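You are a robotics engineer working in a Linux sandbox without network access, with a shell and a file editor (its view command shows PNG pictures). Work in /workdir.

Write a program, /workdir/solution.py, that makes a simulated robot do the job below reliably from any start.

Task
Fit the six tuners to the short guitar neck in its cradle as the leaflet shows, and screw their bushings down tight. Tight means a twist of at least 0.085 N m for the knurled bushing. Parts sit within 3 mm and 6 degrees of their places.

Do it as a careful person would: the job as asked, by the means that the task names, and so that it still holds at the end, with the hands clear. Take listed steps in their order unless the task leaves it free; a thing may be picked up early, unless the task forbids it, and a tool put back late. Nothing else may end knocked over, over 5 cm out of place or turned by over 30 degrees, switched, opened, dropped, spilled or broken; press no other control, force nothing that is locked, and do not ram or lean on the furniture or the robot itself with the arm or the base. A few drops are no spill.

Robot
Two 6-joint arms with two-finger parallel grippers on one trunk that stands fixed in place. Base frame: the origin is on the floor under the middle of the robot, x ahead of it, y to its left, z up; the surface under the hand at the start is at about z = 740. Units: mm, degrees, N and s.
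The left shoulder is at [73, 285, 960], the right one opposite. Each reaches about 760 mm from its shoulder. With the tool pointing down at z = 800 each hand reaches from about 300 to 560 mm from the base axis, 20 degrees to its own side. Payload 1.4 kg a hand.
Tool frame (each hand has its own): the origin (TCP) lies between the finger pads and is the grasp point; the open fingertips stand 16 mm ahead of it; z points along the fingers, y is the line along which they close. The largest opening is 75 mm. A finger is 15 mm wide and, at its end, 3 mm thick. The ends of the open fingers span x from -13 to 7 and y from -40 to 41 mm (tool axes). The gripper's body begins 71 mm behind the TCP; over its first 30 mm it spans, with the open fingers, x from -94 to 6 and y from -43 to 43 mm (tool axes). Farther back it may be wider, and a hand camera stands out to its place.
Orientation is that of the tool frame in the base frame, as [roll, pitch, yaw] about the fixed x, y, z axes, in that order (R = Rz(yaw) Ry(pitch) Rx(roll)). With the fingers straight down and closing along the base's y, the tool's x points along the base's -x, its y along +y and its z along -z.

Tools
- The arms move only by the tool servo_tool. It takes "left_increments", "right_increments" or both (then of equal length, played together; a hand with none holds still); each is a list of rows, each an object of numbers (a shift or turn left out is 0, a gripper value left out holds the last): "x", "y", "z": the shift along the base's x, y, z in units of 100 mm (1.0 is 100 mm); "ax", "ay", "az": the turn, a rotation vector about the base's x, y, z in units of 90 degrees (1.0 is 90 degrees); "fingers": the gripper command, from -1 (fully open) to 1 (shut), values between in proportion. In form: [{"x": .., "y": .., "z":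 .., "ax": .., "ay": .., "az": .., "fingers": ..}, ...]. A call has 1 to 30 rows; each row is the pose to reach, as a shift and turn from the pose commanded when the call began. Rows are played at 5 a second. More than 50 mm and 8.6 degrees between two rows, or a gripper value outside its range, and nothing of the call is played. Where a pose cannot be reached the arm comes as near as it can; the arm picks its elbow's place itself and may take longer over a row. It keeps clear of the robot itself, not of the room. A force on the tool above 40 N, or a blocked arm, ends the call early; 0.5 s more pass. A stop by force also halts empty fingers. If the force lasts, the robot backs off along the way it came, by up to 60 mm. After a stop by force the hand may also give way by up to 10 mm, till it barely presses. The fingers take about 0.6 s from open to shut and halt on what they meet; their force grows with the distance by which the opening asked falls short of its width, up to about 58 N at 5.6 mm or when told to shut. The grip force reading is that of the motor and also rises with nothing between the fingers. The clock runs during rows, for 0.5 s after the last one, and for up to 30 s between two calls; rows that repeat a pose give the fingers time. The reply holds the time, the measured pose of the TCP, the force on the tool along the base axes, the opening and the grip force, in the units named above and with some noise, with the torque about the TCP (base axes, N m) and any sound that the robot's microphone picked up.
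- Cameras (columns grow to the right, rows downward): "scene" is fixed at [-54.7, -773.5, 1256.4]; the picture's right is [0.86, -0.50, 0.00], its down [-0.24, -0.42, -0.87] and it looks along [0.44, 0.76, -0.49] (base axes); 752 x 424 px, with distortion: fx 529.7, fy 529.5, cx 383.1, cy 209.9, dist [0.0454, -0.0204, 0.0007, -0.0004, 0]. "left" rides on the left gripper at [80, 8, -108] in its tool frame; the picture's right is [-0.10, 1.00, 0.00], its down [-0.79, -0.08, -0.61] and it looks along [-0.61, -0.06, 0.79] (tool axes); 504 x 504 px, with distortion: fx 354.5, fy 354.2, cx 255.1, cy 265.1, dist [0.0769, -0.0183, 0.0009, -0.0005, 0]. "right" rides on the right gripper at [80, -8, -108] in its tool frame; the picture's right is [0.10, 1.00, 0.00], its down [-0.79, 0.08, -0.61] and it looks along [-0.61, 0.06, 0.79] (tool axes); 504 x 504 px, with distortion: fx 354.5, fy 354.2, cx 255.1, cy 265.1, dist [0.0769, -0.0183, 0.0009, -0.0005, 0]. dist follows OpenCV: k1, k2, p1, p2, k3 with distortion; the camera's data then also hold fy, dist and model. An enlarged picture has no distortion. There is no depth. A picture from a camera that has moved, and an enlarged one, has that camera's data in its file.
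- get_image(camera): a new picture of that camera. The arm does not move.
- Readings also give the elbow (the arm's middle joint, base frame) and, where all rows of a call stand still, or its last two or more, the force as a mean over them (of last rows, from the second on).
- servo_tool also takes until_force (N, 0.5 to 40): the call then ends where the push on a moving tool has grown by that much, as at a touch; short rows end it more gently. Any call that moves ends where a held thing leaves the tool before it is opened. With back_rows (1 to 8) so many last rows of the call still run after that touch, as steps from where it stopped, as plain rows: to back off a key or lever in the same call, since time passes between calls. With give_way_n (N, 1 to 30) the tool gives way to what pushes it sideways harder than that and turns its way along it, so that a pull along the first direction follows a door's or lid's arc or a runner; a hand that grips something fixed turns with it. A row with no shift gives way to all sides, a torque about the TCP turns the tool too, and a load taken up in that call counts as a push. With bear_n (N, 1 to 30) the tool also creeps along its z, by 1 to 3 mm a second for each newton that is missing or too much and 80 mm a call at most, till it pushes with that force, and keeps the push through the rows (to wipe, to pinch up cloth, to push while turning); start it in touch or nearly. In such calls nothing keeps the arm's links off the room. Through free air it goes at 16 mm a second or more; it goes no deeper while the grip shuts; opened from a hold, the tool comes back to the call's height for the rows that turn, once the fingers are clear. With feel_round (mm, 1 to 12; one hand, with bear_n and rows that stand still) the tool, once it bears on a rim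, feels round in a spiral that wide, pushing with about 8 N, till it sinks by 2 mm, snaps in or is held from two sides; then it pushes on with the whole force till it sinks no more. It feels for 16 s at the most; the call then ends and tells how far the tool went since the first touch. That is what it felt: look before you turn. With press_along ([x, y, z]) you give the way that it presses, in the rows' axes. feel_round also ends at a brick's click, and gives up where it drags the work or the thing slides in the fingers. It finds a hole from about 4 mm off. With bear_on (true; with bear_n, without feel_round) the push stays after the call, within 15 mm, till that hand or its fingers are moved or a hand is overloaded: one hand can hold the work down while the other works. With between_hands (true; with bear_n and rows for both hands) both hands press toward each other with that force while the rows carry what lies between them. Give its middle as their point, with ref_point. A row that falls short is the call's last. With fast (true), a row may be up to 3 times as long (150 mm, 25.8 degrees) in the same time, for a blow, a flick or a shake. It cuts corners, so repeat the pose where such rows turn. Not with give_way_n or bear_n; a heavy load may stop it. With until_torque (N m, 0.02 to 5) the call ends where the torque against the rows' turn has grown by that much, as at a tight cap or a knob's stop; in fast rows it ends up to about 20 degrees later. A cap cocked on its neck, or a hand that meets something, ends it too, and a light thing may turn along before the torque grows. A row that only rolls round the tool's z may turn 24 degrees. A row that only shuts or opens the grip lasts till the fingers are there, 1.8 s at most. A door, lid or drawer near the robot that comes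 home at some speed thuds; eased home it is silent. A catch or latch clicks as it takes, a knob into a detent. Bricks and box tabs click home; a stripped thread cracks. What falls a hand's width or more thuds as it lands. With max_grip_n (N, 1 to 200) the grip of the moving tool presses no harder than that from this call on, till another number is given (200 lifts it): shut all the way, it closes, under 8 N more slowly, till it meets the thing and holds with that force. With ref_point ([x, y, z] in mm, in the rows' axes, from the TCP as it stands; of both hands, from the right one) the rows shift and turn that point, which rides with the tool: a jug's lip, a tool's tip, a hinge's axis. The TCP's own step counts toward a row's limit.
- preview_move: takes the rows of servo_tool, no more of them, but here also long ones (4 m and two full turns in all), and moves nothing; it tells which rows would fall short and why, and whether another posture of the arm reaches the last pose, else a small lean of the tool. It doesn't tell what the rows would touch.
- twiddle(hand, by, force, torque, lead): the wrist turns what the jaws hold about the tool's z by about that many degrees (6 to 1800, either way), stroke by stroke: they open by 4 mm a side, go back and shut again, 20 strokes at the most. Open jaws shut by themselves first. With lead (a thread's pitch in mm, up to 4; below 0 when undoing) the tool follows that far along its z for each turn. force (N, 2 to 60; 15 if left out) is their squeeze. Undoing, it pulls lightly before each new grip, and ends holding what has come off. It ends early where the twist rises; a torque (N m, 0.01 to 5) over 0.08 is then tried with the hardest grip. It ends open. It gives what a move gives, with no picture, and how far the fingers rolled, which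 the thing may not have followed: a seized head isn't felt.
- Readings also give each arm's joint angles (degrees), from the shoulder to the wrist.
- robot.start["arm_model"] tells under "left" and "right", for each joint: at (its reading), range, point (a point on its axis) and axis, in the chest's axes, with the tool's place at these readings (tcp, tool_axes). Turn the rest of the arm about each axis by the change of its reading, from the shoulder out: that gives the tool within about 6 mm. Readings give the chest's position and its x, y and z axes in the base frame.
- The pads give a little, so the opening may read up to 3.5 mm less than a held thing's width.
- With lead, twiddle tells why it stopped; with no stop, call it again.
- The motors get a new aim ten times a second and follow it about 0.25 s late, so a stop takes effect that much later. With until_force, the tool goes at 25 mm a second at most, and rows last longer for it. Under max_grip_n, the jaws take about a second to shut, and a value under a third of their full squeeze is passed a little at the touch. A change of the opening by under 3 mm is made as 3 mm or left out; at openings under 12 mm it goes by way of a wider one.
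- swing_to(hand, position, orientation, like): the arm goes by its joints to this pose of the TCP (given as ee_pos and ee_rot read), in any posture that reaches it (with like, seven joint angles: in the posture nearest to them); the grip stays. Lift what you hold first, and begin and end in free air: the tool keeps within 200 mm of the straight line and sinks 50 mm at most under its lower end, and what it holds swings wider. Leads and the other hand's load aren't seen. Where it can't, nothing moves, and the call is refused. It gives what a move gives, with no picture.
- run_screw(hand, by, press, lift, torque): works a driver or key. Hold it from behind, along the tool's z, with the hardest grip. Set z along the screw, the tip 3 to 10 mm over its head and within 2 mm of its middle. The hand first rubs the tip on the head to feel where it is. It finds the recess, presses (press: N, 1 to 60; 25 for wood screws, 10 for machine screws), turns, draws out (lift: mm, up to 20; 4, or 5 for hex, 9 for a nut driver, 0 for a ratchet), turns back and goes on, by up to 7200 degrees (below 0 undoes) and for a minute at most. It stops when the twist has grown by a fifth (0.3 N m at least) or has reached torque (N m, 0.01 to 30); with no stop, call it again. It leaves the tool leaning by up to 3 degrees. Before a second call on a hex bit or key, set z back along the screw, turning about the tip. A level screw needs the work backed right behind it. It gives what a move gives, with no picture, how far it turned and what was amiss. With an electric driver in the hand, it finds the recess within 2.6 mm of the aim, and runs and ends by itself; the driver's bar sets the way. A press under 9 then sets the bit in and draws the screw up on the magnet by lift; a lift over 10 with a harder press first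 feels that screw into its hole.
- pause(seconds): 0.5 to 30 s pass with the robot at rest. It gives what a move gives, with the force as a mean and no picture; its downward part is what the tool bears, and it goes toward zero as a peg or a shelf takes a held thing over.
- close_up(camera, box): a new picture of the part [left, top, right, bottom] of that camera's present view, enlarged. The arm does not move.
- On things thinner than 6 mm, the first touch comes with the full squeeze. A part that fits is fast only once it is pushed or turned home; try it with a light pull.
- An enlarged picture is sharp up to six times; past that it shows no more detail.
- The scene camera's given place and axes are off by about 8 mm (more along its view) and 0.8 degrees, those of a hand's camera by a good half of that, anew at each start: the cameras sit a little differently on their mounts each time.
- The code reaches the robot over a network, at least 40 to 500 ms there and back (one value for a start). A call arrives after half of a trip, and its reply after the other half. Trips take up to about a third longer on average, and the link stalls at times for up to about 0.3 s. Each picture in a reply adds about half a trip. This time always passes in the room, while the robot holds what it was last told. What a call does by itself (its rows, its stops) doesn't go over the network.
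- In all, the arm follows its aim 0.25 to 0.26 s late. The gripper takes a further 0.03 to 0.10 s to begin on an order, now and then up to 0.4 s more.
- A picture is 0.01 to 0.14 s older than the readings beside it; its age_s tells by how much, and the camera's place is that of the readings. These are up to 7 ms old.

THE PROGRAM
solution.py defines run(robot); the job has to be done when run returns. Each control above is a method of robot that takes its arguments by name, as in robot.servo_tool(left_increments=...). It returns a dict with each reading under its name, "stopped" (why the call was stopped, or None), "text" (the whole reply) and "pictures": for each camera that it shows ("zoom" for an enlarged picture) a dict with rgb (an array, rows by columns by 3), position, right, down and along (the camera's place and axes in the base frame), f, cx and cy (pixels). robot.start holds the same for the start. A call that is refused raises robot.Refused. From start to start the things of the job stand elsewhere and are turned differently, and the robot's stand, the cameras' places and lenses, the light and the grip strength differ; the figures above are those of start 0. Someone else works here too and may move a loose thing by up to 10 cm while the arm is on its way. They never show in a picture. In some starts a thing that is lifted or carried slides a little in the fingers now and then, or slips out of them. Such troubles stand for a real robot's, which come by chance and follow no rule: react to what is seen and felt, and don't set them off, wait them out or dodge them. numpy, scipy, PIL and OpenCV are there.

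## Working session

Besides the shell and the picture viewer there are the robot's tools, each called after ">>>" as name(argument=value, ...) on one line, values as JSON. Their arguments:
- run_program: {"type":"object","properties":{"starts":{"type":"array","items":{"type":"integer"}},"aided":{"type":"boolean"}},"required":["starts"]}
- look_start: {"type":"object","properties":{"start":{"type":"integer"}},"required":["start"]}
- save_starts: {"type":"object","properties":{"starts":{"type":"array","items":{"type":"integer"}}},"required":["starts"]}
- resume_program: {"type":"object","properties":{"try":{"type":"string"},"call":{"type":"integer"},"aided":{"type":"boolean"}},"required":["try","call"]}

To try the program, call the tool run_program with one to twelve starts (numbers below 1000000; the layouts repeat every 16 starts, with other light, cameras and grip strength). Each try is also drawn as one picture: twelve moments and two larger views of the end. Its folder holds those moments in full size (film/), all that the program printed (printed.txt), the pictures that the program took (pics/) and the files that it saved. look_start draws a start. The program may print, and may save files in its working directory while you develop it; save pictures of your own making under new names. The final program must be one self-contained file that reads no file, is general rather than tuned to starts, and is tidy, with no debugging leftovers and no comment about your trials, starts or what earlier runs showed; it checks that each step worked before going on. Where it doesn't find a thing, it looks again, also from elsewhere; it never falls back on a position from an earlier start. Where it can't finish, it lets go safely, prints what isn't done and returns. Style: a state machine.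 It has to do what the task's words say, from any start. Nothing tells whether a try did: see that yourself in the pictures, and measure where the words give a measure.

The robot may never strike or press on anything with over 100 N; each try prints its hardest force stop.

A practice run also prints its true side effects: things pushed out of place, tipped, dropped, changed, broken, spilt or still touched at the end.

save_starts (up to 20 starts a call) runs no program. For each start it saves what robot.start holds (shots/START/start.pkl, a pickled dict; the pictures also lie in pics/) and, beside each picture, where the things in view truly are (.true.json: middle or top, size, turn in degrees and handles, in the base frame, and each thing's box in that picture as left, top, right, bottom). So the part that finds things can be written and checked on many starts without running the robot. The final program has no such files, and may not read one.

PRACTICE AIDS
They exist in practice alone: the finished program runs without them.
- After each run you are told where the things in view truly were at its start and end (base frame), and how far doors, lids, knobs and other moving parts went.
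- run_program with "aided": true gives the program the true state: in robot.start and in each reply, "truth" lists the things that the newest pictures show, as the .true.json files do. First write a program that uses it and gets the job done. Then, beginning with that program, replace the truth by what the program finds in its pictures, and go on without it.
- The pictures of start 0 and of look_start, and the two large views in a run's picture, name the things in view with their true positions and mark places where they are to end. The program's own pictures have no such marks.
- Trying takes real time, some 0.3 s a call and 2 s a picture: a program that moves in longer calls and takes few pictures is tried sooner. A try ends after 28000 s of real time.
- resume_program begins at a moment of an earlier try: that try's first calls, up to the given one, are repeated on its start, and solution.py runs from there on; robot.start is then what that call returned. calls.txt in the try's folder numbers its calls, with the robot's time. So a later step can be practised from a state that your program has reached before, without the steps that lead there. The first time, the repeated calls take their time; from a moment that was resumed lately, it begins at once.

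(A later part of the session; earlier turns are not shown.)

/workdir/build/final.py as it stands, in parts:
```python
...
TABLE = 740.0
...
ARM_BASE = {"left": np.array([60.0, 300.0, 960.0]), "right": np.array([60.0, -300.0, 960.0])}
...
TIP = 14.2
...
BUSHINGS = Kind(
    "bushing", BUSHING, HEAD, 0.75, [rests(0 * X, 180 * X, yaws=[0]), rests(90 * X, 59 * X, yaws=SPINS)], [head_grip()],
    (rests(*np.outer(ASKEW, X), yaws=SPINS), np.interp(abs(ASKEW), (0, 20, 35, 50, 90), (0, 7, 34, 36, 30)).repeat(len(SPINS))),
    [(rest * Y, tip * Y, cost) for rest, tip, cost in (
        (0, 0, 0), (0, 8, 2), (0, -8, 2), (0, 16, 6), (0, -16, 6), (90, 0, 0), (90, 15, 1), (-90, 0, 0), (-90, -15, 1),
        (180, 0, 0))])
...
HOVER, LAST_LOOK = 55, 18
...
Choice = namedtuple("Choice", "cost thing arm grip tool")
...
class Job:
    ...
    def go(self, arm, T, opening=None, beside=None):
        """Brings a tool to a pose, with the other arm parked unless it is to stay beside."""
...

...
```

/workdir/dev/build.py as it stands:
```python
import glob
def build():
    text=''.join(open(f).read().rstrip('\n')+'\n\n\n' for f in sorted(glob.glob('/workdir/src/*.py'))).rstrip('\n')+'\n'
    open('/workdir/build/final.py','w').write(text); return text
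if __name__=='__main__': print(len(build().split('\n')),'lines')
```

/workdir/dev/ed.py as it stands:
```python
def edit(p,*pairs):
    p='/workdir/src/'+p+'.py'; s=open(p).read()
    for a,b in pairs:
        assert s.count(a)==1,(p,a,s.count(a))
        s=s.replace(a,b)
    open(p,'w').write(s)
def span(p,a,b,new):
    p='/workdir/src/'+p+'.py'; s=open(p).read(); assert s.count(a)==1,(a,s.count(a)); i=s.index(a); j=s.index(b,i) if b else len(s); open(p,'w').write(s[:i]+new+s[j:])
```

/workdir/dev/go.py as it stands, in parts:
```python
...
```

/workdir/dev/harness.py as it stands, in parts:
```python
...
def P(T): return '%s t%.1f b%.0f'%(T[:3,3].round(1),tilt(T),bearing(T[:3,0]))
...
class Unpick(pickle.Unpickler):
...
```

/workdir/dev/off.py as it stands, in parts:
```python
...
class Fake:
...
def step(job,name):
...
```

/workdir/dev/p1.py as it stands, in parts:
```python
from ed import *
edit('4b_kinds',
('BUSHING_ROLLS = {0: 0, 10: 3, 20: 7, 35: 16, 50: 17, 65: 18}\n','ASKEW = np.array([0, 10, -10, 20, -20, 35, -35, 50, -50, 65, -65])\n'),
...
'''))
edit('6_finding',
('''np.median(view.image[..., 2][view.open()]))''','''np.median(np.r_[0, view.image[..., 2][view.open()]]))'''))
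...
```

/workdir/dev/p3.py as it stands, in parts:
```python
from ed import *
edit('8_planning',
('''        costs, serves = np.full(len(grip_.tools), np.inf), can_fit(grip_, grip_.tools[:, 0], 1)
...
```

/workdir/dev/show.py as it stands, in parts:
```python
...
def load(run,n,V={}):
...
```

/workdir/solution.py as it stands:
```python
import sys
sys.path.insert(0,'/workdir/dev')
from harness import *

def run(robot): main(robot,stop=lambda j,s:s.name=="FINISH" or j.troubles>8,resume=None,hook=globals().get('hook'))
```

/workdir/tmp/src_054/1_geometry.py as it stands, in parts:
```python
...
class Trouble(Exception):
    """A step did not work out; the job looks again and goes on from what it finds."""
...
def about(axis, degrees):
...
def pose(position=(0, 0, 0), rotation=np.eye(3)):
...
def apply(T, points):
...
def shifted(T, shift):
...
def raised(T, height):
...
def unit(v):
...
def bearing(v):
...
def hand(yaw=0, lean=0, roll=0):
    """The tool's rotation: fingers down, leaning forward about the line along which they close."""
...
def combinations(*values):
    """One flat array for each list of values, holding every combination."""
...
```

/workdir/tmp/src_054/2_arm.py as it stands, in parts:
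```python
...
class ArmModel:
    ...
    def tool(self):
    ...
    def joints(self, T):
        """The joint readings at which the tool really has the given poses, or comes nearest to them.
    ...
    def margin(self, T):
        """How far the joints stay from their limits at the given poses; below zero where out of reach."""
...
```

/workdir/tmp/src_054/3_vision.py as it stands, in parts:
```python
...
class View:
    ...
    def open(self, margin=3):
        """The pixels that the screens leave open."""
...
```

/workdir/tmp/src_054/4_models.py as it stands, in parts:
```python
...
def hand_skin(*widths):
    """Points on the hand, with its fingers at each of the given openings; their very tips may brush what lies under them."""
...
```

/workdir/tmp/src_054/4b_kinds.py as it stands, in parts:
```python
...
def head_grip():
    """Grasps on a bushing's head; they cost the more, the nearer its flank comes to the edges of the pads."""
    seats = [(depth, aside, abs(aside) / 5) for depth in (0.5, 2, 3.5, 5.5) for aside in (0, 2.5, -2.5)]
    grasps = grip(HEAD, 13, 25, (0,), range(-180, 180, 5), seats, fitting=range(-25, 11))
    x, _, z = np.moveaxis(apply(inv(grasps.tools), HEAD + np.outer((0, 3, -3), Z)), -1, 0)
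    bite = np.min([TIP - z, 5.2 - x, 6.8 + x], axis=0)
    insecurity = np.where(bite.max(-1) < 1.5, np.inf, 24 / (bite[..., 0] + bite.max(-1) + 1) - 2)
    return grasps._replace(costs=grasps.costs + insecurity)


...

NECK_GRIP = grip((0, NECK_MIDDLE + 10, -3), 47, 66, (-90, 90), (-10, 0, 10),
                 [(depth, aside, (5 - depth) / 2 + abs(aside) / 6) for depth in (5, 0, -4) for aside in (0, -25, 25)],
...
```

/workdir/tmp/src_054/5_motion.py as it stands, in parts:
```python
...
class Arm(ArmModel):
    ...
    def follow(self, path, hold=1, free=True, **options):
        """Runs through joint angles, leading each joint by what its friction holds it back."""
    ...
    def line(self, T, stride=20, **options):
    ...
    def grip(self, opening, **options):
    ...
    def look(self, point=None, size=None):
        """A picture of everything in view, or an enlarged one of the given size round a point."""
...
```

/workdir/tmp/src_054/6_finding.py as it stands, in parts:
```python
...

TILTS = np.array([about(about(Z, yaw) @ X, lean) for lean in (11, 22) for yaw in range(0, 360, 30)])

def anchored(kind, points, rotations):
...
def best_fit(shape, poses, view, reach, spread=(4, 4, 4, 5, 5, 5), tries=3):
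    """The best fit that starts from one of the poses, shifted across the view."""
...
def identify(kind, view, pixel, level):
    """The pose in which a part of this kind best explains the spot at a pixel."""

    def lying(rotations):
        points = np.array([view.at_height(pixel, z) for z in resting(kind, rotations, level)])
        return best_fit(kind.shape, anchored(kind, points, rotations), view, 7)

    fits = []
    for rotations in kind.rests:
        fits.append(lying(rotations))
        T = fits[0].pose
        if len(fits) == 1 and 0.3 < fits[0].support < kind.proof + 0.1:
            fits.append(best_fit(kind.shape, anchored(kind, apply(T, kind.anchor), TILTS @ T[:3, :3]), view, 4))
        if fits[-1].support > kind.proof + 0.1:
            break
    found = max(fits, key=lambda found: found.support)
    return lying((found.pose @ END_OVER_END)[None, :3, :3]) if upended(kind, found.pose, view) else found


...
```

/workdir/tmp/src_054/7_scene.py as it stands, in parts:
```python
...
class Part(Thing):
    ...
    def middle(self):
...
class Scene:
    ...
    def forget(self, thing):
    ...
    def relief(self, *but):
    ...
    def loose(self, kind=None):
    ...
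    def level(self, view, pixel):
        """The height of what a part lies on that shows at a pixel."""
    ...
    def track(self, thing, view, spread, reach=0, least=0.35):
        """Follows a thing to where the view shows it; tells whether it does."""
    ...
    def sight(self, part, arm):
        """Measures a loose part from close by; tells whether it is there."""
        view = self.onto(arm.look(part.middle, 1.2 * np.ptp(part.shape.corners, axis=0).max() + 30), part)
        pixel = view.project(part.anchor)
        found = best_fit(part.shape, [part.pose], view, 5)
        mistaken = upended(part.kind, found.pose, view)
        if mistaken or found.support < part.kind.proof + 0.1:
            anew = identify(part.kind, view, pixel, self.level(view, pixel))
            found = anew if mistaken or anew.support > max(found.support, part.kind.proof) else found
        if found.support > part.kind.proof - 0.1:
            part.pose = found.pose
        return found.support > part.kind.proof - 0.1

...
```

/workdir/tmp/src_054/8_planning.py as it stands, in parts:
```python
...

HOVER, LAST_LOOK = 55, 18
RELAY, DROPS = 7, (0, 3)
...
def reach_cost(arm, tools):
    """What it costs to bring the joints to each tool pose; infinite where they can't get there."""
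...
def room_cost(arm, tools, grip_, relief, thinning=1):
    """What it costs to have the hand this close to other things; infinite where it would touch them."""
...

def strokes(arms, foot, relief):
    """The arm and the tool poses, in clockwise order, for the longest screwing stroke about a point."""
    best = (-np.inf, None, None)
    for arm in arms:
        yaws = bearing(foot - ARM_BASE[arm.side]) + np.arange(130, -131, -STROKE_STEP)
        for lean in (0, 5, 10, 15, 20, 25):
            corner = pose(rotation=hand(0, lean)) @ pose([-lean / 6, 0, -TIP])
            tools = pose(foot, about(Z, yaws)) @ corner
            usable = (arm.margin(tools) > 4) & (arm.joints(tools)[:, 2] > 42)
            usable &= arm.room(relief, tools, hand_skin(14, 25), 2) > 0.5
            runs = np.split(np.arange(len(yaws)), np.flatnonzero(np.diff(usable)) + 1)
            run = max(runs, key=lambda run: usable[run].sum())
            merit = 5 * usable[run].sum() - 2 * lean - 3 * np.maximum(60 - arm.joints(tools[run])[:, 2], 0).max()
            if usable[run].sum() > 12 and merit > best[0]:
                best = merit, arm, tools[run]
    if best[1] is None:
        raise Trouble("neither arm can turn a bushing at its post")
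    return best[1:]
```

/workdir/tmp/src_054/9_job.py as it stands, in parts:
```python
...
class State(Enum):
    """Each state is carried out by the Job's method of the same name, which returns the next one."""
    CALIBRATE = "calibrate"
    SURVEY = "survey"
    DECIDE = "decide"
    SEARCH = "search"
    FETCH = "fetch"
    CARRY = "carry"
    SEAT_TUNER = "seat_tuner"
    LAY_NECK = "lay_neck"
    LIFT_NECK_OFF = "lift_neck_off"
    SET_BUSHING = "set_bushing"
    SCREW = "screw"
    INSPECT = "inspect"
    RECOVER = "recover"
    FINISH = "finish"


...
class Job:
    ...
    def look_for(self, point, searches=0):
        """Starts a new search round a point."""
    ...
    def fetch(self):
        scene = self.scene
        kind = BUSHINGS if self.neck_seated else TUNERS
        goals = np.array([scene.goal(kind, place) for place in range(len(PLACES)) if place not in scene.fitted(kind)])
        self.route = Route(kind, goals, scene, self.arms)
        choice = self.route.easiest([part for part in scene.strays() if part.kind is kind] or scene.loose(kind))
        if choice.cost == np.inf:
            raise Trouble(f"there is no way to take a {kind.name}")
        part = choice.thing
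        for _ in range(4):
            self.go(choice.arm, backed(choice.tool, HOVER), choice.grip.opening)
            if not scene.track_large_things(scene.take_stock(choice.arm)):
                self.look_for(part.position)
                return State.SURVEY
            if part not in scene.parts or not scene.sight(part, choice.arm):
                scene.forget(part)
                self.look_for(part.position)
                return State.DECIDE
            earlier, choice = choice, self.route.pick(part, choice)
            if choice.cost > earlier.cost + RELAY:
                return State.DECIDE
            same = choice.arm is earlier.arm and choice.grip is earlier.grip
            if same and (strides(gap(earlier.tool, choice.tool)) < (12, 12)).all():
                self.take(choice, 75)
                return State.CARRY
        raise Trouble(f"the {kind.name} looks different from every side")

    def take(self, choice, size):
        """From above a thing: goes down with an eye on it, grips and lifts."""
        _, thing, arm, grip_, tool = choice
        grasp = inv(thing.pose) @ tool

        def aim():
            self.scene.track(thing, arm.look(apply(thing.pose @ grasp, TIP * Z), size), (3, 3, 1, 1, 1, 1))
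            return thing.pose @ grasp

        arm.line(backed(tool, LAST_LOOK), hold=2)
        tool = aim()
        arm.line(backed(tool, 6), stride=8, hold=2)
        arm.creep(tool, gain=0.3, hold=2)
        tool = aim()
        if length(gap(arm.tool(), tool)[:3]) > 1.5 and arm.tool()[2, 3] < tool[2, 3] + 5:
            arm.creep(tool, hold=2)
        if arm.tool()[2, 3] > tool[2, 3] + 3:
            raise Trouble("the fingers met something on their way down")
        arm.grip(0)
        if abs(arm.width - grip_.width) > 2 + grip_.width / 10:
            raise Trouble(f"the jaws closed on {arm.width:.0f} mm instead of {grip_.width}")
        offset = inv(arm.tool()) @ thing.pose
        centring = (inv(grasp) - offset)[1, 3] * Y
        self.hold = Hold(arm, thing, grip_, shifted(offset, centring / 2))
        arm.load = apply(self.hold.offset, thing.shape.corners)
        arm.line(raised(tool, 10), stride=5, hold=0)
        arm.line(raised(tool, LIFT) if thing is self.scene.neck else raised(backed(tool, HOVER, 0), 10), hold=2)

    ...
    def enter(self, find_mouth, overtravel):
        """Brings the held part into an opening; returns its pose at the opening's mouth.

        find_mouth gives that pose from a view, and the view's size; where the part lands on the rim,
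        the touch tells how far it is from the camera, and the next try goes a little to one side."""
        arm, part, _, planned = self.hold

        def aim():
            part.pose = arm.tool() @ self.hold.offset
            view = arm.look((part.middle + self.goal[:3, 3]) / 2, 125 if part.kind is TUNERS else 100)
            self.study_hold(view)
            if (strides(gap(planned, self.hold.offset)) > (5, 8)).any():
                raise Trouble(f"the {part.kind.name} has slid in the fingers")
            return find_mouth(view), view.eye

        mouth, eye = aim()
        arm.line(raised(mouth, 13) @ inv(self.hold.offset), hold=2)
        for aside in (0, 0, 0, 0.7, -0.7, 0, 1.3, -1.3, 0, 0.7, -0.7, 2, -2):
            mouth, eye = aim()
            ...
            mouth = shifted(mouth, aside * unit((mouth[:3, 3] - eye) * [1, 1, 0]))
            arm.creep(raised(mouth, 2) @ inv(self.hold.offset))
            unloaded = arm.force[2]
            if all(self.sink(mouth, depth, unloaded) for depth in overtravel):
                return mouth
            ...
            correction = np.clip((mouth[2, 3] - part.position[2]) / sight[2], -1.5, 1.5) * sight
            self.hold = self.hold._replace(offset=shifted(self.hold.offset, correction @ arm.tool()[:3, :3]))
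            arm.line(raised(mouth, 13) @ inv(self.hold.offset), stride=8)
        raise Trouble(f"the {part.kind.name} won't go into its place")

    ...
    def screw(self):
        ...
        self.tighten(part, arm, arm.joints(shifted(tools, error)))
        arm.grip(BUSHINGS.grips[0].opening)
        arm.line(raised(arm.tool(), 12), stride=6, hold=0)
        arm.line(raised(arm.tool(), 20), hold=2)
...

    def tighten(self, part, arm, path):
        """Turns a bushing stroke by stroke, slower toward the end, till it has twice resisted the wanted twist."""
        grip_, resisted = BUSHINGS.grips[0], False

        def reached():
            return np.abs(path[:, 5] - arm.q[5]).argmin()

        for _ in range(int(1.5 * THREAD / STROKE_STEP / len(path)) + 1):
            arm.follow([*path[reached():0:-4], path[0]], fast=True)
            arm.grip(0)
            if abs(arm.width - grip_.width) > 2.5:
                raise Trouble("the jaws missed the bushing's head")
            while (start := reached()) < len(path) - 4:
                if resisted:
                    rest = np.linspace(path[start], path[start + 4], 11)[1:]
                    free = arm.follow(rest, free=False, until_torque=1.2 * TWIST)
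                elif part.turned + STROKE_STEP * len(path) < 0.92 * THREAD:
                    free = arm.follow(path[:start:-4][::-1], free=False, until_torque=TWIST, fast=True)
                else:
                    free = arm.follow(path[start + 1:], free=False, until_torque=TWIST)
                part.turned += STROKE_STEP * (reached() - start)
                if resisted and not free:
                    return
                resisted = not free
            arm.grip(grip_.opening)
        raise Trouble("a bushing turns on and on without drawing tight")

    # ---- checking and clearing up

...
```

```bash
cd /workdir/dev; cat > e1.py <<'E'
from ed import *
edit('6_finding',
("""    def lying(rotations):
        points""","""    def lying(rotations, level=level):
        points"""),
("""        T = fits[0].pose
        if len(fits) == 1 and 0.3 < fits[0].support < kind.proof + 0.1:
            fits.append(best_fit(kind.shape, anchored(kind, apply(T, kind.anchor), TILTS @ T[:3, :3]), view, 4))
        if fits[-1].support > kind.proof + 0.1:
            break
    found = max(fits, key=lambda found: found.support)
""","""        if len(fits) == 1 and 0.3 < fits[0].support < SURE:
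            fits += [lying(TILTS @ fits[0].pose[:3, :3], z) for z in {level, TABLE}]
        found = max(fits, key=lambda found: found.support)
        if found.support > kind.proof + 0.1:
            break
"""),
("""TILTS = np.array(""","""SURE = 0.84
TILTS = np.array("""))
edit('7_scene',("if mistaken or found.support < part.kind.proof + 0.1:","if mistaken or found.support < SURE:"))
edit('4b_kinds',("fitting=range(-25, 11))","fitting=range(-15, 11))"))
edit('9_job',
("""        arm, part, _, planned = self.hold

        def aim():
            part.pose = arm.tool() @ self.hold.offset
""","""        arm, part, _, planned = self.hold
        felt = planned

        def aim():
            self.hold, part.pose = self.hold._replace(offset=felt), arm.tool() @ felt
"""),
("""            self.hold = self.hold._replace(offset=shifted(self.hold.offset, correction @ arm.tool()[:3, :3]))
""","""            felt = shifted(self.hold.offset, correction @ arm.tool()[:3, :3])
"""))
span('9_job',"    def tighten(self","    # ---- checking and clearing up",'''    def tighten(self, part, arm, path):
        """Turns a bushing stroke by stroke, slower toward the end, till it has also resisted two fresh, slow tries."""
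        grip_, resisted = BUSHINGS.grips[0], 0

        def reached():
            return np.abs(path[:, 5] - arm.q[5]).argmin()

        for _ in range(int(1.5 * THREAD / STROKE_STEP / len(path)) + 12):
            start = min(reached(), len(path) - 7) if resisted else 0
            arm.follow([*path[reached():start:-4], path[start]], fast=True)
            arm.grip(0)
            if abs(arm.width - grip_.width) > 2.5:
                raise Trouble("the jaws missed the bushing's head")
            if resisted:
                free = arm.follow(np.linspace(path[start], path[start + 6], 16)[1:], free=False, until_torque=1.2 * TWIST)
            elif part.turned + STROKE_STEP * len(path) < 0.92 * THREAD:
                free = arm.follow(path[:0:-4][::-1], free=False, until_torque=TWIST, fast=True)
            else:
                free = arm.follow(path[1:], free=False, until_torque=TWIST)
            part.turned += STROKE_STEP * (reached() - start)
            resisted = 0 if free else resisted + 1
            arm.grip(grip_.opening)
            if resisted > 2:
                return
        raise Trouble("a bushing turns on and on without drawing tight")

''')
edit('9_job',("""        arm.grip(BUSHINGS.grips[0].opening)
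        arm.line(raised(arm.tool(), 12)""","""        arm.line(raised(arm.tool(), 12)"""))
E
python3 e1.py; grep -n "turn False\|strokes" ../runs/054_start2[68]/log.txt | cut -c1-170 | head -60
```

```text
../runs/054_start26/log.txt:475:  strokes left 235 lean 0 q3min 74
../runs/054_start26/log.txt:487:    turn False q6 3 lag 0.00 err [0. 0. 0.] F [-4.8  5.7 -1. ] M [ 0.03 -0.06 -0.12]
../runs/054_start26/log.txt:489:    turn False q6 10 lag 0.00 err [0. 0. 0.] F [ 0.2 -0.3 -0.6] M [-0.09  0.08  0.  ]
../runs/054_start26/log.txt:492:  strokes left 240 lean 0 q3min 85
../runs/054_start26/log.txt:504:    turn False q6 -50 lag 0.00 err [0. 0. 0.] F [1.1 0.4 0.6] M [-0.2  -0.15 -0.06]
../runs/054_start26/log.txt:506:    turn False q6 -42 lag 0.00 err [0. 0. 0.] F [ 2.1 -1.6  0.1] M [ 0.07  0.08 -0.02]
../runs/054_start26/log.txt:509:  strokes left 240 lean 0 q3min 86
../runs/054_start26/log.txt:521:    turn False q6 -1 lag 0.00 err [0. 0. 0.] F [ 1.  -1.4  0.4] M [ 0.08 -0.06 -0.14]
../runs/054_start26/log.txt:523:    turn False q6 1 lag 0.00 err [0. 0. 0.] F [-2.2  2.  -0.5] M [-0.02  0.15 -0.07]
../runs/054_start26/log.txt:526:  strokes left 245 lean 0 q3min 95
../runs/054_start26/log.txt:538:    turn False q6 -101 lag 0.00 err [0. 0. 0.] F [ 2.3 -0.2  1.7] M [-0.05 -0.25 -0.11]
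../runs/054_start26/log.txt:540:    turn False q6 -93 lag 0.00 err [0. 0. 0.] F [ 2.8 -1.6  1.9] M [ 0.11 -0.14 -0.06]
../runs/054_start26/log.txt:543:  strokes left 245 lean 0 q3min 97
../runs/054_start26/log.txt:555:    turn False q6 -89 lag 0.00 err [0. 0. 0.] F [ 2.9 -2.4  1.6] M [ 0.01 -0.22 -0.18]
../runs/054_start26/log.txt:557:    turn False q6 -82 lag 0.00 err [0. 0. 0.] F [0.1 0.3 0.4] M [-0.03 -0.08 -0.03]
../runs/054_start26/log.txt:560:  strokes left 245 lean 0 q3min 106
../runs/054_start26/log.txt:572:    turn False q6 -87 lag 0.00 err [0. 0. 0.] F [ 2.5 -0.6  1.9] M [-0.1  -0.25 -0.07]
../runs/054_start26/log.txt:574:    turn False q6 -69 lag 0.00 err [0. 0. 0.] F [-0.5  0.2 -0.4] M [-0.07 -0.04  0.03]
../runs/054_start28/log.txt:386:  strokes left 240 lean 0 q3min 86
../runs/054_start28/log.txt:399:    turn False q6 -40 lag 0.00 err [0. 0. 0.] F [ 2.5 -3.1  0.7] M [-0.05 -0.23 -0.16]
../runs/054_start28/log.txt:401:    turn False q6 -39 lag 0.00 err [0. 0. 0.] F [ 0.6 -0.4 -0.6] M [ 0.04  0.13 -0.05]
../runs/054_start28/log.txt:404:  strokes left 240 lean 0 q3min 94
../runs/054_start28/log.txt:416:    turn False q6 -43 lag 0.00 err [0. 0. 0.] F [1.5 0.2 1. ] M [-0.17 -0.12 -0.08]
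../runs/054_start28/log.txt:418:    turn False q6 -36 lag 0.00 err [0. 0. 0.] F [ 0.4 -0.5 -0.1] M [-0.04  0.09 -0.02]
../runs/054_start28/log.txt:421:  strokes left 240 lean 0 q3min 84
../runs/054_start28/log.txt:433:    turn False q6 -43 lag 0.00 err [0. 0. 0.] F [ 1.9 -0.6  0.6] M [ 0.06 -0.05 -0.15]
../runs/054_start28/log.txt:435:    turn False q6 -38 lag 0.00 err [0. 0. 0.] F [ 1.5 -0.5  0.5] M [-0.11  0.11  0.  ]
../runs/054_start28/log.txt:438:  strokes left 235 lean 0 q3min 73
../runs/054_start28/log.txt:451:    turn False q6 -95 lag 0.00 err [0. 0. 0.] F [ 2.4 -1.3  0.7] M [ 0.   -0.15 -0.12]
../runs/054_start28/log.txt:453:    turn False q6 -89 lag 0.00 err [0. 0. 0.] F [ 0.2 -0.4  0.1] M [ 0.06  0.01 -0.03]
../runs/054_start28/log.txt:456:  strokes left 245 lean 0 q3min 106
../runs/054_start28/log.txt:468:    turn False q6 -104 lag 0.00 err [0. 0. 0.] F [ 2.  -0.7  2. ] M [-0.02 -0.29 -0.12]
../runs/054_start28/log.txt:471:    turn False q6 -70 lag 0.00 err [0. 0. 0.] F [ 4.4 -1.   1.9] M [ 0.07  0.16 -0.2 ]
../runs/054_start28/log.txt:473:    turn False q6 -68 lag 0.00 err [0. 0. 0.] F [ 4.4 -1.9  1.3] M [ 0.16  0.18 -0.28]
../runs/054_start28/log.txt:476:  strokes left 240 lean 0 q3min 96
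../runs/054_start28/log.txt:488:    turn False q6 -45 lag 0.00 err [0. 0. 0.] F [ 3.5 -2.3  2.1] M [-0.05 -0.05 -0.11]
../runs/054_start28/log.txt:490:    turn False q6 -43 lag 0.00 err [0. 0. 0.] F [1.5 0.5 0.8] M [-0.04  0.13 -0.06]
```

```bash
cd /workdir/dev; cat > e2.py <<'E'
from ed import *
edit('9_job',("felt = shifted(self.hold.offset, correction","felt = shifted(felt, correction"))
E
python3 e2.py; python3 build.py; cat > f4.py <<'E'
from off import *
np.set_printoptions(linewidth=200,suppress=True,precision=1)
harness.SPY=Fake(); j,n=Unpick(open('/workdir/runs/054_start29/states/FETCH_505.pkl','rb')).load(); s=j.scene; arm=j.right
part=s.loose(BUSHINGS)[0]; print(P(part.pose),part.anchor)
g=BUSHINGS.grips[0]
for A in ([759,-302,747],[762.7,-302,747],[766,-302,747]):
  for sunk in (3,):
    for op in (25,21):
      print(A,'sunk',sunk,'op',op)
      for psi in (10,20,27,35):
        seats=[(d,a) for d in (0.5,2,3.5,5.5) for a in (0,2.5,-2.5)]
        yaw,lean,k,sg=combinations(range(-45,46,15),np.arange(45,70,1.),range(len(seats)),(1,-1))
        d,a=np.array(seats)[k].T
        R=about(Z,yaw)@about(X,psi*sg)@hand(0,lean)
        T=pose(np.array(A)+sunk*Z,R)@pose(np.c_[a,0*a,d-TIP])
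        m=arm.margin(T); q=arm.joints(T)
        sk=hand_skin(14,op); z=apply(T,sk)[...,2]-TABLE; cam=(sk[:,0]>20)
        cz,fz=z[:,cam].min(1),z[:,~cam].min(1)
        ok=(m>1)&(cz>1.5)&(fz>1.5)
        out=[]
        for kk in sorted(set(k[ok])):
            o=ok&(k==kk); i=np.flatnonzero(o)[q[o,2].argmax()]; out.append('%s q3 %.0f L%s f%.1f'%(seats[kk],q[i,2],sorted(set(lean[o].astype(int).tolist())),fz[i]))
        print('   psi',psi,'; '.join(out))
E
python3 f4.py
```

```text
2219 lines
[ 762.7 -302.3  736.3] t0.2 b-0 [ 762.7 -302.3  744.8]
[759, -302, 747] sunk 3 op 25
   psi 10 
   psi 20 
   psi 27 
   psi 35 
[759, -302, 747] sunk 3 op 21
   psi 10 
   psi 20 
   psi 27 (0.5, -2.5) q3 40 L[51, 52, 53] f2.3; (2, -2.5) q3 36 L[51, 52] f1.5
   psi 35 
[762.7, -302, 747] sunk 3 op 25
   psi 10 
   psi 20 
   psi 27 
   psi 35 
[762.7, -302, 747] sunk 3 op 21
   psi 10 
   psi 20 
   psi 27 (0.5, -2.5) q3 36 L[52, 53] f2.3
   psi 35 
[766, -302, 747] sunk 3 op 25
   psi 10 
   psi 20 
   psi 27 
   psi 35 
[766, -302, 747] sunk 3 op 21
   psi 10 
   psi 20 
   psi 27 
   psi 35 
```

```bash
cd /workdir/dev; cat > e3.py <<'E'
from ed import *
edit('8_planning',("""def strokes(arms, foot, relief):""",'''def drawing(part, arms, relief):
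    """The best way to lay the flat of a shut finger over a part's far edge, so as to draw the part nearer."""
    top, choices = np.r_[part.middle[:2], apply(part.pose, part.shape.corners)[:, 2].max()], []
    for arm in arms:
        yaw, lean, side = combinations(bearing(top - ARM_BASE[arm.side]) + np.arange(-30, 31, 15), range(50, 70, 2), (-90, 90))
        tools = pose(top + about(Z, yaw) @ [11, 0, 1], hand(yaw, lean) @ about(Z, side)) @ pose(-TIP * Z)
        cost = reach_cost(arm, tools) + sum(room_cost(arm, drawn(tools, way), SHUT, relief) for way in (0, DRAW / 2, DRAW))
        choices.append(Choice(cost.min(), part, arm, SHUT, tools[cost.argmin()]))
    return min(choices, key=lambda choice: choice.cost)


def drawn(tools, distance):
    """Tool poses pressed down a little and drawn back level."""
    return shifted(tools, -distance * unit(tools[..., :3, 2] * [1, 1, 0]) - 3 * Z)


def strokes(arms, foot, relief):'''),
("HOVER, LAST_LOOK = 55, 18","HOVER, LAST_LOOK, DRAW = 55, 18, 60"))
edit('4b_kinds',("NECK_GRIP = grip(","SHUT = grip(0 * Z, 0, 1, (0,), (0,), [(0, 0, 0)])\nNECK_GRIP = grip("))
edit('9_job',
('''    CARRY = "carry"
''','''    DRAW_NEAR = "draw_near"
    CARRY = "carry"
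'''),
("""            raise Trouble(f"there is no way to take a {kind.name}")
""","""            return State.DRAW_NEAR
"""),
("""    def take(self, choice, size):""",'''    def draw_near(self):
        """Draws a part that the fingers can't get round over the table, with the flat of one of them."""
        scene = self.scene
        part = min(scene.loose(self.route.kind), key=lambda part: part.mishaps)
        part.mishaps += 1
        cost, _, arm, _, tool = drawing(part, self.arms, scene.relief(part))
        if cost == np.inf:
            raise Trouble(f"there is no way to take a {part.kind.name}")
        offset = tool[:3, 3] - part.middle
        self.go(arm, raised(tool, HOVER), SHUT.opening)
        if scene.sight(part, arm):
            arm.line(pose(part.middle + offset + 12 * Z, tool[:3, :3]), stride=10, hold=3)
            scene.track(part, arm.look(part.middle, 75), (3, 3, 1, 1, 1, 1))
            tool = pose(part.middle + offset, tool[:3, :3])
            arm.line(drawn(tool, 0), stride=3, hold=2, free=False)
            arm.line(drawn(tool, DRAW), stride=3, free=False)
            arm.line(raised(drawn(tool, DRAW), HOVER), stride=8)
        scene.forget(part)
        self.look_for(arm.tool()[:3, 3])
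        return State.DECIDE

    def take(self, choice, size):'''))
E
python3 e3.py; python3 build.py; cat > f5.py <<'E'
from off import *
np.set_printoptions(linewidth=200,suppress=True,precision=1)
harness.SPY=Fake(); j,n=Unpick(open('/workdir/runs/054_start29/states/FETCH_505.pkl','rb')).load(); s=j.scene; arm=j.right; harness.SPY.job=j
part=s.loose(BUSHINGS)[0]; print(P(part.pose),part.anchor)
for x,z in ((762.7,736.3),(740,739),(759,739),(770,739),(775,739),(780,739),(785,739)):
    part.pose=pose([x,-302,z]); t=time.time(); c=drawing(part,j.arms,s.relief(part)); print(x,z,'cost %.1f'%c.cost,c.arm.side,P(c.tool),c.arm.joints(c.tool),'%.1fs'%(time.time()-t),(apply(drawn(c.tool,0),hand_skin(1))[:,2].min()-740).round(1))
part.pose=pose([762.7,-302,736.3])
print(step(j,'FETCH')); print(step(j,'DRAW_NEAR')); print(np.vstack(harness.SPY.rows)[::4])
E
python3 f5.py
```

```text
2258 lines
[ 762.7 -302.3  736.3] t0.2 b-0 [ 762.7 -302.3  744.8]
762.7 736.3 cost 1.1 right [ 761.4 -302.   756.4] t120.0 b90 [-4.5 84.9 43.7 -5.7 -4.6 84.1] 0.9s 3.9
740 739 cost 0.0 right [ 739.8 -302.   760.7] t128.0 b75 [-0.9 75.6 55.4  0.8 10.4 95.2] 0.5s 7.0
759 739 cost 0.5 right [ 757.5 -302.   758.7] t118.0 b90 [ -4.5  82.8  49.6 -11.5  -4.7  84.2] 0.5s 4.1
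770 739 cost 1.5 right [ 768.5 -302.   758.7] t118.0 b90 [-4.4 87.4 39.6 -6.1 -4.6 84.3] 0.5s 4.1
775 739 cost 2.3 right [ 773.5 -302.   758.7] t118.0 b90 [-4.4 91.1 32.  -2.1 -4.6 84.3] 0.4s 4.1
780 739 cost inf left [ 780.  -302.1  761.1] t130.0 b-160 [-32.9  88.8  20.9  25.3  29.2 -63.3] 0.5s 7.1
785 739 cost inf left [ 785.  -302.1  761.1] t130.0 b-160 [-32.7  88.8  20.9  25.3  29.2 -63.3] 0.5s 7.1
State.DRAW_NEAR
None
[[ 25.5  47.3  68.4  53.   -4.8  60.5]
 [  4.6  43.1  94.9   0.1  -5.9  76.1]
 [ -6.1  41.  108.4 -26.9  -6.3  84. ]
 [ -4.8  59.5  79.5 -15.3  -4.6  84.5]
 [ -4.4  70.9  59.1  -6.4  -4.2  84.7]
 [ -4.3  76.5  48.7  -1.6  -4.1  84.7]]
```

```bash
cd /workdir; python3 dev/go.py '=s.name=="FINISH" or j.troubles>j.t0+3' 054_start29:505 'import harness; harness.VERBOSE=2
def hook(j,s): j.t0=j.troubles'
```

```text
['/workdir/runs/054_start29/states/FETCH_505.pkl']
```

>>> resume_program(try="054_start29", call=505, aided=true)

```text
start 29: the program ran to its end; ended at 2012 s after 424 calls; force stops 0; side effects: none; picture: runs/055_start29/film.png
truly, at the start (base frame, mm): short guitar neck middle [566.0, 180.0, 753.0], turned -97.0 degrees; sealed tuner middle [367.0, -169.0, 769.0], turned 37.0 degrees; sealed tuner middle [708.0, -308.0, 760.0], turned 125.0 degrees; sealed tuner middle [437.0, -260.0, 769.0], turned 180.0 degrees; sealed tuner middle [498.0, -284.0, 769.0], turned 72.0 degrees; sealed tuner middle [328.0, -80.0, 760.0], turned 35.0 degrees; sealed tuner middle [631.0, -204.0, 760.0], turned -63.0 degrees; knurled bushing middle [759.0, -302.0, 746.0], turned -97.0 degrees; knurled bushing middle [293.0, -283.0, 746.0], turned -34.0 degrees; knurled bushing middle [492.0, -236.0, 755.0], turned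 -32.0 degrees; knurled bushing middle [456.0, -154.0, 746.0], turned -42.0 degrees; knurled bushing middle [517.0, -144.0, 746.0], turned -85.0 degrees; knurled bushing middle [606.0, -253.0, 746.0], turned -61.0 degrees; tuner board middle [457.0, -235.0, 749.0], turned -90.0 degrees; neck cradle middle [417.0, 170.0, 765.0], turned -90.0 degrees; red patch lead middle [539.0, -517.0, 743.0]
truly, at the end (base frame, mm): short guitar neck middle [416.0, 160.0, 790.0], turned -90.0 degrees; sealed tuner middle [376.0, -98.0, 785.0], turned 86.0 degrees; sealed tuner middle [454.0, -16.0, 785.0], turned -94.0 degrees; sealed tuner middle [454.0, -100.0, 785.0], turned -94.0 degrees; sealed tuner middle [377.0, -56.0, 785.0], turned 86.0 degrees; sealed tuner middle [454.0, -58.0, 785.0], turned -94.0 degrees; sealed tuner middle [377.0, -13.0, 785.0], turned 85.0 degrees; knurled bushing middle [392.0, -15.0, 792.0], turned -67.0 degrees; knurled bushing middle [392.0, -57.0, 792.0], turned -124.0 degrees; knurled bushing middle [391.0, -99.0, 792.0], turned -23.0 degrees; knurled bushing middle [439.0, -99.0, 792.0], turned -60.0 degrees; knurled bushing middle [439.0, -57.0, 792.0], turned -74.0 degrees; knurled bushing middle [439.0, -15.0, 792.0], turned -10.0 degrees; tuner board middle [457.0, -235.0, 749.0], turned -90.0 degrees; neck cradle middle [416.0, 168.0, 765.0], turned -90.0 degrees; red patch lead middle [539.0, -517.0, 743.0]
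truly, parts that move: shipping box right front ear turns from 90 (shut) to 0 (open) degrees: -0 at the start, -0 to -0 on the way, -0 at the end
[929 t=2012 real=1542 pics=40]
```

```bash
cd /workdir; grep -v "local\|examine" runs/055_start29/log.txt | head -70 | cut -c1-200; grep "turn False\|strokes\|check_bushing\|PRINT" runs/055_start29/log.txt | cut -c1-150 | tail -45
```

```text
resume /workdir/runs/054_start29/states/FETCH_505.pkl 2.0482968100086274
== FETCH [505 t=932 real=0 pics=0]
== DRAW_NEAR [505 t=932 real=6 pics=0]
  sight True v0 B0.91 [ 759.2 -303.1  736.5] t0.3 b-0 moved [-3.5 -0.8  0.2] | bush[759, -302, 746] y-97 t0
       line None by [ -4.6  -2.4 -43.6] err [-0.3  0.2 -1.2 -0.1  0.3 -0.1] F [-8.69  0.8   3.17]
  track BUSHING True v1 B0.93 [ 758.3 -305.   737.3] t0.1 b-0 moved [-0.8 -1.9  0.8  0.1  0.1 -0. ]
    turn True q6 84 lag -0.30 err [0.7 0.5 0.9] F [-8.48  0.93  3.73] M [-0.02  0.05 -0.04]
       line None by [ -1.5  -1.9 -14. ] err [ 0.7  0.5  0.9 -0.   0.1 -0.1] F [-8.48  0.93  3.73]
    turn True q6 83 lag -0.40 err [-0.5  0.2 -0.5] F [ 6.4 -1.  -3.1] M [ 0.01  0.06 -0.03]
       line None by [-60.7  -0.3  -0.9] err [-0.5  0.2 -0.5 -0.1  0.1  0.1] F [ 6.4 -1.  -3.1]
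       line None by [ 0.5 -0.2 55.5] err [-0.1  1.   0.9 -0.  -0.3  0.1] F [ 4.8 -0.8 -3.8]
== SEARCH [512 t=959 real=26 pics=2]
  stock v2 right parts 12 dropped []
== FETCH [522 t=964 real=78 pics=10]
  stock v10 right parts 12 dropped []
  sight True v11 B0.94 [ 742.2 -303.9  745.1] t89.1 b-84 moved [-0.2  0.7 -0. ] | bush[739, -303, 747] y-84 t90
  take cost 10.4 right w 13 [ 723.9 -305.7  752.4] t125.9 b-174 q [-2. 77. 48.  4. -7. -8.]
       line None by [ 20.5   1.9 -30.7] err [-0.9  1.1 -1.1  0.1  0.4 -0.2] F [-7.26  0.43  1.98]
  track BUSHING True v12 B0.92 [ 741.3 -305.4  744.5] t89.3 b-84 moved [-1.  -1.5 -0.6  0.  -0.3  0. ]
       line None by [ 6.7 -2.  -9.2] err [-0.6  1.  -0.1  0.1 -0.  -0.3] F [-8.45  0.5   2.37]
       creep None by [ 4.2 -0.7 -4.7] err [ 1.8 -0.   2.3  0.1 -0.7 -0.3] F [-8.85  0.45  2.33]
  track BUSHING True v13 B0.91 [ 741.4 -306.3  744.7] t89.4 b-84 moved [ 0.1 -0.8  0.1  0.  -0.  -0. ]
       creep None by [-1.9 -0.7 -2.2] err [ 1.7  0.4  1.8 -0.2 -0.7  0.2] F [-6.39  0.7   2.79]
    grip 0 w12.2 err [3.4 0.6 3. ] F [-9.43  0.55  2.7 ]
       line None by [-3.4 -0.6  7. ] err [ 0.5  0.6 -0.3 -0.1 -0.2  0.1] F [ 6.   0.1 -3.3]
       line None by [-0.5 -0.4 55.3] err [ 0.3  0.8  1.4 -0.1  0.   0.2] F [ 1.19  0.14 -2.31]
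  took w12.2 [534 t=1019 real=100 pics=14]
== CARRY [534 t=1019 real=100 pics=14]
  hold v14 B0.89 w12.2 offset [-0.2 -0.2 18.5] change [  0.   -0.    0.3  51.1   0.1 -74.4] at [ 738.7 -305.9  808.2] t89.0 b21 | bush[736, -303, 809] y-84 t89
  destination [ 518.1 -384.4  740.6] t8.0 b90 q [  5.  63.  69.  54.  26. -89.]
  hold v15 B0.89 w12.2 offset [-0.2 -0.1 18.4] change [-0.   0.  -0.   0.  -0.3  0. ] at [ 517.9 -385.4  794.2] t8.0 b90 | bush[518, -386, 800] y-15 t8
       line None by [  0.2   1.  -45.6] err [-0.8  0.4 -0.3  0.1  0.   0.1] F [-0.3 -0.8  1.1]
       creep None by [ 0.8 -0.4 -8.2] err [-2.2 -0.8  0.4 -0.2  0.3 -0.2] F [-3.79 -0.31  3.96]
    grip 25 w25.5 err [-0.5 -1.  -1.2] F [-3.58 -0.35  2.21]
       line None by [-1.5  4.  13. ] err [-0.2 -0.6  0.4 -0.1  0.  -0.1] F [ 0.4 -0.7 -2.4]
       line None by [ 0.5 10.9 31. ] err [-1.  -0.2  1.4 -0.2  0.1 -0.1] F [ 0.75 -0.34 -1.96]
  sight True v16 B0.92 [ 515.4 -384.6  740.7] t3.1 b89 moved [-0.4  0.6  0.2] | bush[515, -386, 746] y-15 t0
== FETCH [544 t=1035 real=116 pics=17]
  stock v17 right parts 12 dropped []
  sight True v19 B0.93 [ 515.7 -385.9  739.2] t1.7 b90 moved [ 0.1 -0.   0.4] | bush[515, -386, 746] y-15 t0
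  take cost 0.2 right w 13 [ 515.6 -386.4  756.4] t178.3 b-120 q [ -6.  64.  59.  62.  -2. -70.]
       line None by [  0.1   2.3 -36.4] err [ 0.2  0.  -0.5 -0.1  0.1  0.1] F [-0.68 -0.06  1.58]
  track BUSHING True v20 B0.92 [ 515.4 -386.3  739.3] t1.5 b90 moved [-0.3 -0.4  0.  -0.2  0.   0. ]
       line None by [ -0.    0.3 -10.8] err [ 0.5 -0.2 -0.7  0.1  0.1  0. ] F [-0.79  0.52  1.73]
       creep None by [-0.5  0.4 -5.3] err [ 0.1  0.1 -0.2  0.  -0.   0. ] F [-0.51 -0.18  1.89]
  track BUSHING True v21 B0.91 [ 515.3 -386.9  739.3] t1.3 b90 moved [-0.1 -0.6  0.1 -0.2  0.  -0. ]
    grip 0 w12.6 err [ 0. -0. -1.] F [-0.75 -0.03  1.48]
       line None by [-0.1 -0.5 11.1] err [ 0.1 -0.   2.1  0.1 -0.3  0. ] F [ 6.7 -0.8 -1.7]
       line None by [ 0.3 -0.2 52.9] err [ 0.3  0.   2.4  0.1 -0.   0. ] F [-1.15  0.23 -1.47]
  took w12.6 [557 t=1056 real=134 pics=22]
== CARRY [557 t=1056 real=134 pics=22]
  hold v22 B0.90 w12.6 offset [-0.1 -0.1 16.1] change [-0.6 -0.  -0.   0.5  0.8 30. ] at [ 515.8 -387.8  808.2] t0.3 b60 | bush[516, -386, 815] y-15 t0
  destination [395.  -13.1 796.9] t0.0 b30 q [39. 57. 57. 68. -1.  5.]
== SET_BUSHING [559 t=1060 real=139 pics=23]
  hold v23 B0.89 w12.6 offset [-0.  -0.1 16.1] change [ 0.1 -0.   0.  -0.   0.3  0. ] at [393.7 -13.6 834.6] t0.4 b30 | bush[390, -12, 841] y-45 t1
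       line None by [  3.1  -0.8 -16.7] err [-1.5 -0.6 -1.9  0.   0.1  0.1] F [0.23 0.75 1.23]
  hold v24 B0.89 w12.6 offset [-0.  -0.1 16.1] change [ 0.1 -0.   0.   0.1  0.3 -0. ] at [394.9 -15.4 815.4] t0.1 b30 | bush[392, -15, 822] y-45 t0
       line None by [ 1.   2.  -5.5] err [ 1.   0.6 -1.6  0.1 -0.1  0.1] F [-2.35 -1.92  0.98]
  hold v25 B0.90 w12.6 offset [-0.  -0.1 16.1] change [ 0.1  0.   0.   0.   0.4 -0. ] at [396.8 -13.1 808.3] t0.1 b30 | bush[395, -13, 815] y-45 t0
       creep None by [-1.4  0.1 -1.5] err [ 1.4  0.6 -0.3  0.1  0.1  0.2] F [-3.  -3.4  0.8]
       creep None by [-1.4 -0.6 -5.2] err [0.5 0.1 0.1 0.2 0.1 0. ] F [0.26 0.46 1.44]
  sink 3.5 True lag [0.5 0.1 0.1] F [0.26 0.46 1.44] before 0.8
       creep None by [-0.5 -0.1 -4.1] err [-0.2  0.5 -0.1  0.2 -0.   0. ] F [-1.92 -2.06  0.81]
  sink 7.5 True lag [-0.2  0.5 -0.1] F [-1.92 -2.06  0.81] before 0.8
    grip 25 w24.5 err [-0.2  0.6 -0.4] F [-3.96 -3.79  0.55]
       line None by [-0.2 -0.2 12.2] err [-0.4 -0.6 -2.3 -0.1  0.1 -0. ] F [ 0.9  0.4 -2.4]
       line None by [-0.1  0.1 35.3] err [-0.4 -0.7 -0.2 -0.2  0.2 -0.1] F [ 0.44  0.99 -1.94]
  check_bushing 7 v26  [395.7 -12.7 792. ] t0.0 b0 | bush[393, -13, 798] y-45 t0
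== SCREW [571 t=1074 real=156 pics=27]
  strokes right 230 lean 0 q3min 68
  check_bushing 7 v26  [395.7 -12.7 792. ] t0.0 b0 | bush[393, -13, 798] y-45 t0
  strokes right 230 lean 0 q3min 68
  check_bushing 7 v27  [395.4 -54.9 792. ] t0.0 b0 | bush[393, -55, 798] y-78 t0
    turn False q6 76 lag 0.00 err [0. 0. 0.] F [-5.6 -2.2  0.1] M [-0.03  0.12 -0.07]
    turn False q6 75 lag 0.00 err [0. 0. 0.] F [-4.9 -1.5 -1.4] M [ 0.09  0.12 -0.19]
    turn False q6 75 lag 0.00 err [0. 0. 0.] F [-4.7 -3.  -2. ] M [ 0.04  0.07 -0.12]
  check_bushing 1 v28  [394.8 -54.3 786. ] t0.0 b0 | bush[393, -55, 792] y-125 t0
  strokes right 230 lean 5 q3min 58
  check_bushing 7 v29  [442.4 -55.4 791.9] t0.1 b0 | bush[441, -55, 798] y-42 t0
    turn False q6 69 lag 0.00 err [0. 0. 0.] F [-2.3 -0.9 -0.1] M [ 0.1   0.02 -0.2 ]
    turn False q6 67 lag 0.00 err [0. 0. 0.] F [-6.3 -3.5  0.1] M [-0.02  0.03 -0.12]
    turn False q6 68 lag 0.00 err [0. 0. 0.] F [-0.8  0.4 -0.1] M [ 0.06 -0.12 -0.15]
  check_bushing 1 v30  [442.6 -54.6 786. ] t0.1 b0 | bush[440, -55, 792] y-75 t0
  strokes right 235 lean 0 q3min 78
  check_bushing 7 v31  [394.3 -97.4 792. ] t0.1 b0 | bush[392, -97, 798] y-1 t0
    turn False q6 -8 lag 0.00 err [0. 0. 0.] F [-0.7 -0.2 -0.1] M [-0.05 -0.02 -0.14]
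    turn False q6 0 lag 0.00 err [0. 0. 0.] F [0.9 0.6 0.3] M [-0.05  0.06 -0.03]
    turn False q6 1 lag 0.00 err [0. 0. 0.] F [-5.  -2.5  0. ] M [-0.08  0.1  -0.17]
  check_bushing 1 v32  [394.2 -97.2 786. ] t0.1 b0 | bush[393, -98, 792] y-23 t0
  strokes right 230 lean 0 q3min 58
  check_bushing 7 v33  [442.3 -98.4 791.9] t0.1 b0 | bush[441, -98, 798] y-28 t0
    turn False q6 68 lag 0.00 err [0. 0. 0.] F [-4.2 -0.8 -0.7] M [ 0.02 -0.08 -0.1 ]
    turn False q6 71 lag 0.00 err [0. 0. 0.] F [-6.5 -1.3 -0.1] M [-0.03  0.04 -0.11]
    turn False q6 70 lag 0.00 err [0. 0. 0.] F [-6.3 -1.2 -1.1] M [ 0.09 -0.09 -0.09]
  check_bushing 1 v34  [441.7 -97.5 786. ] t0.2 b0 | bush[440, -98, 792] y-61 t0
  strokes right 230 lean 10 q3min 57
  check_bushing 7 v35  [442.4 -15.3 792. ] t0.1 b0 | bush[440, -14, 798] y14 t0
    turn False q6 19 lag 0.00 err [0. 0. 0.] F [-1.2  0.3  0.4] M [-0.17  0.09 -0.09]
    turn False q6 -109 lag 0.00 err [0. 0. 0.] F [ 0.5  0.7 -0.5] M [ 0.18 -0.15 -0.21]
    turn False q6 -114 lag 0.00 err [0. 0. 0.] F [3.1 2.2 0. ] M [ 0.12 -0.12 -0.08]
    turn False q6 -112 lag 0.00 err [0. 0. 0.] F [-1.5 -2.2  0.6] M [ 0.06 -0.11 -0.13]
  check_bushing 1 v36  [442.2 -15.6 785.9] t0.1 b0 | bush[439, -15, 792] y-11 t0
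  strokes left 235 lean 5 q3min 64
  check_bushing 7 v37  [393.2 -12.9 791.9] t0.5 b0 | bush[391, -15, 798] y-46 t0
    turn False q6 104 lag 0.00 err [0. 0. 0.] F [-3.2  3.3 -0.1] M [ 0.2   0.23 -0.14]
    turn False q6 62 lag 0.00 err [0. 0. 0.] F [-3.7  4.3 -1. ] M [ 0.05  0.05 -0.09]
    turn False q6 2 lag 0.00 err [0. 0. 0.] F [ 2.2 -0.4  0.1] M [-0.02  0.11 -0.15]
    turn False q6 5 lag 0.00 err [0. 0. 0.] F [-2.3  1.4 -0.1] M [-0.04 -0.08 -0.09]
    turn False q6 6 lag 0.00 err [0. 0. 0.] F [-3.9  4.5  0. ] M [ 0.    0.01 -0.12]
  check_bushing 1 v38  [393.7 -14.  785.9] t0.1 b0 | bush[392, -15, 792] y-67 t0
```

```bash
cd /workdir; grep -n "large\|PRINT\|== SURVEY" runs/054_start25/log.txt | cut -c1-220; cd dev; python3 show.py 054_start25 31,32,33,34,35,36,37,38 raw
```

```text
2:== SURVEY [62 t=110 real=226 pics=31]
3:  large [None, '[ 406.2 -184.6  748.9] t0.0 b0', '[656.   88.8 740. ] t0.0 b4']
4:  large [None, '[ 406.2 -184.6  748.9] t0.0 b0', '[656.   88.8 740. ] t0.0 b4']
5:  large [None, '[ 406.2 -184.6  748.9] t0.0 b0', '[656.   88.8 740. ] t0.0 b4']
6:PRINT Trouble in SURVEY: the neck is not to be seen
8:== SURVEY [93 t=201 real=483 pics=43]
9:  large [None, '[ 406.2 -184.6  748.9] t0.0 b0', '[656.   88.8 740. ] t0.0 b4']
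10:  large ['[480.   40.3 752.1] t0.1 b-3', '[ 406.2 -184.6  748.9] t0.0 b0', '[656.   88.8 740. ] t0.0 b4']
```

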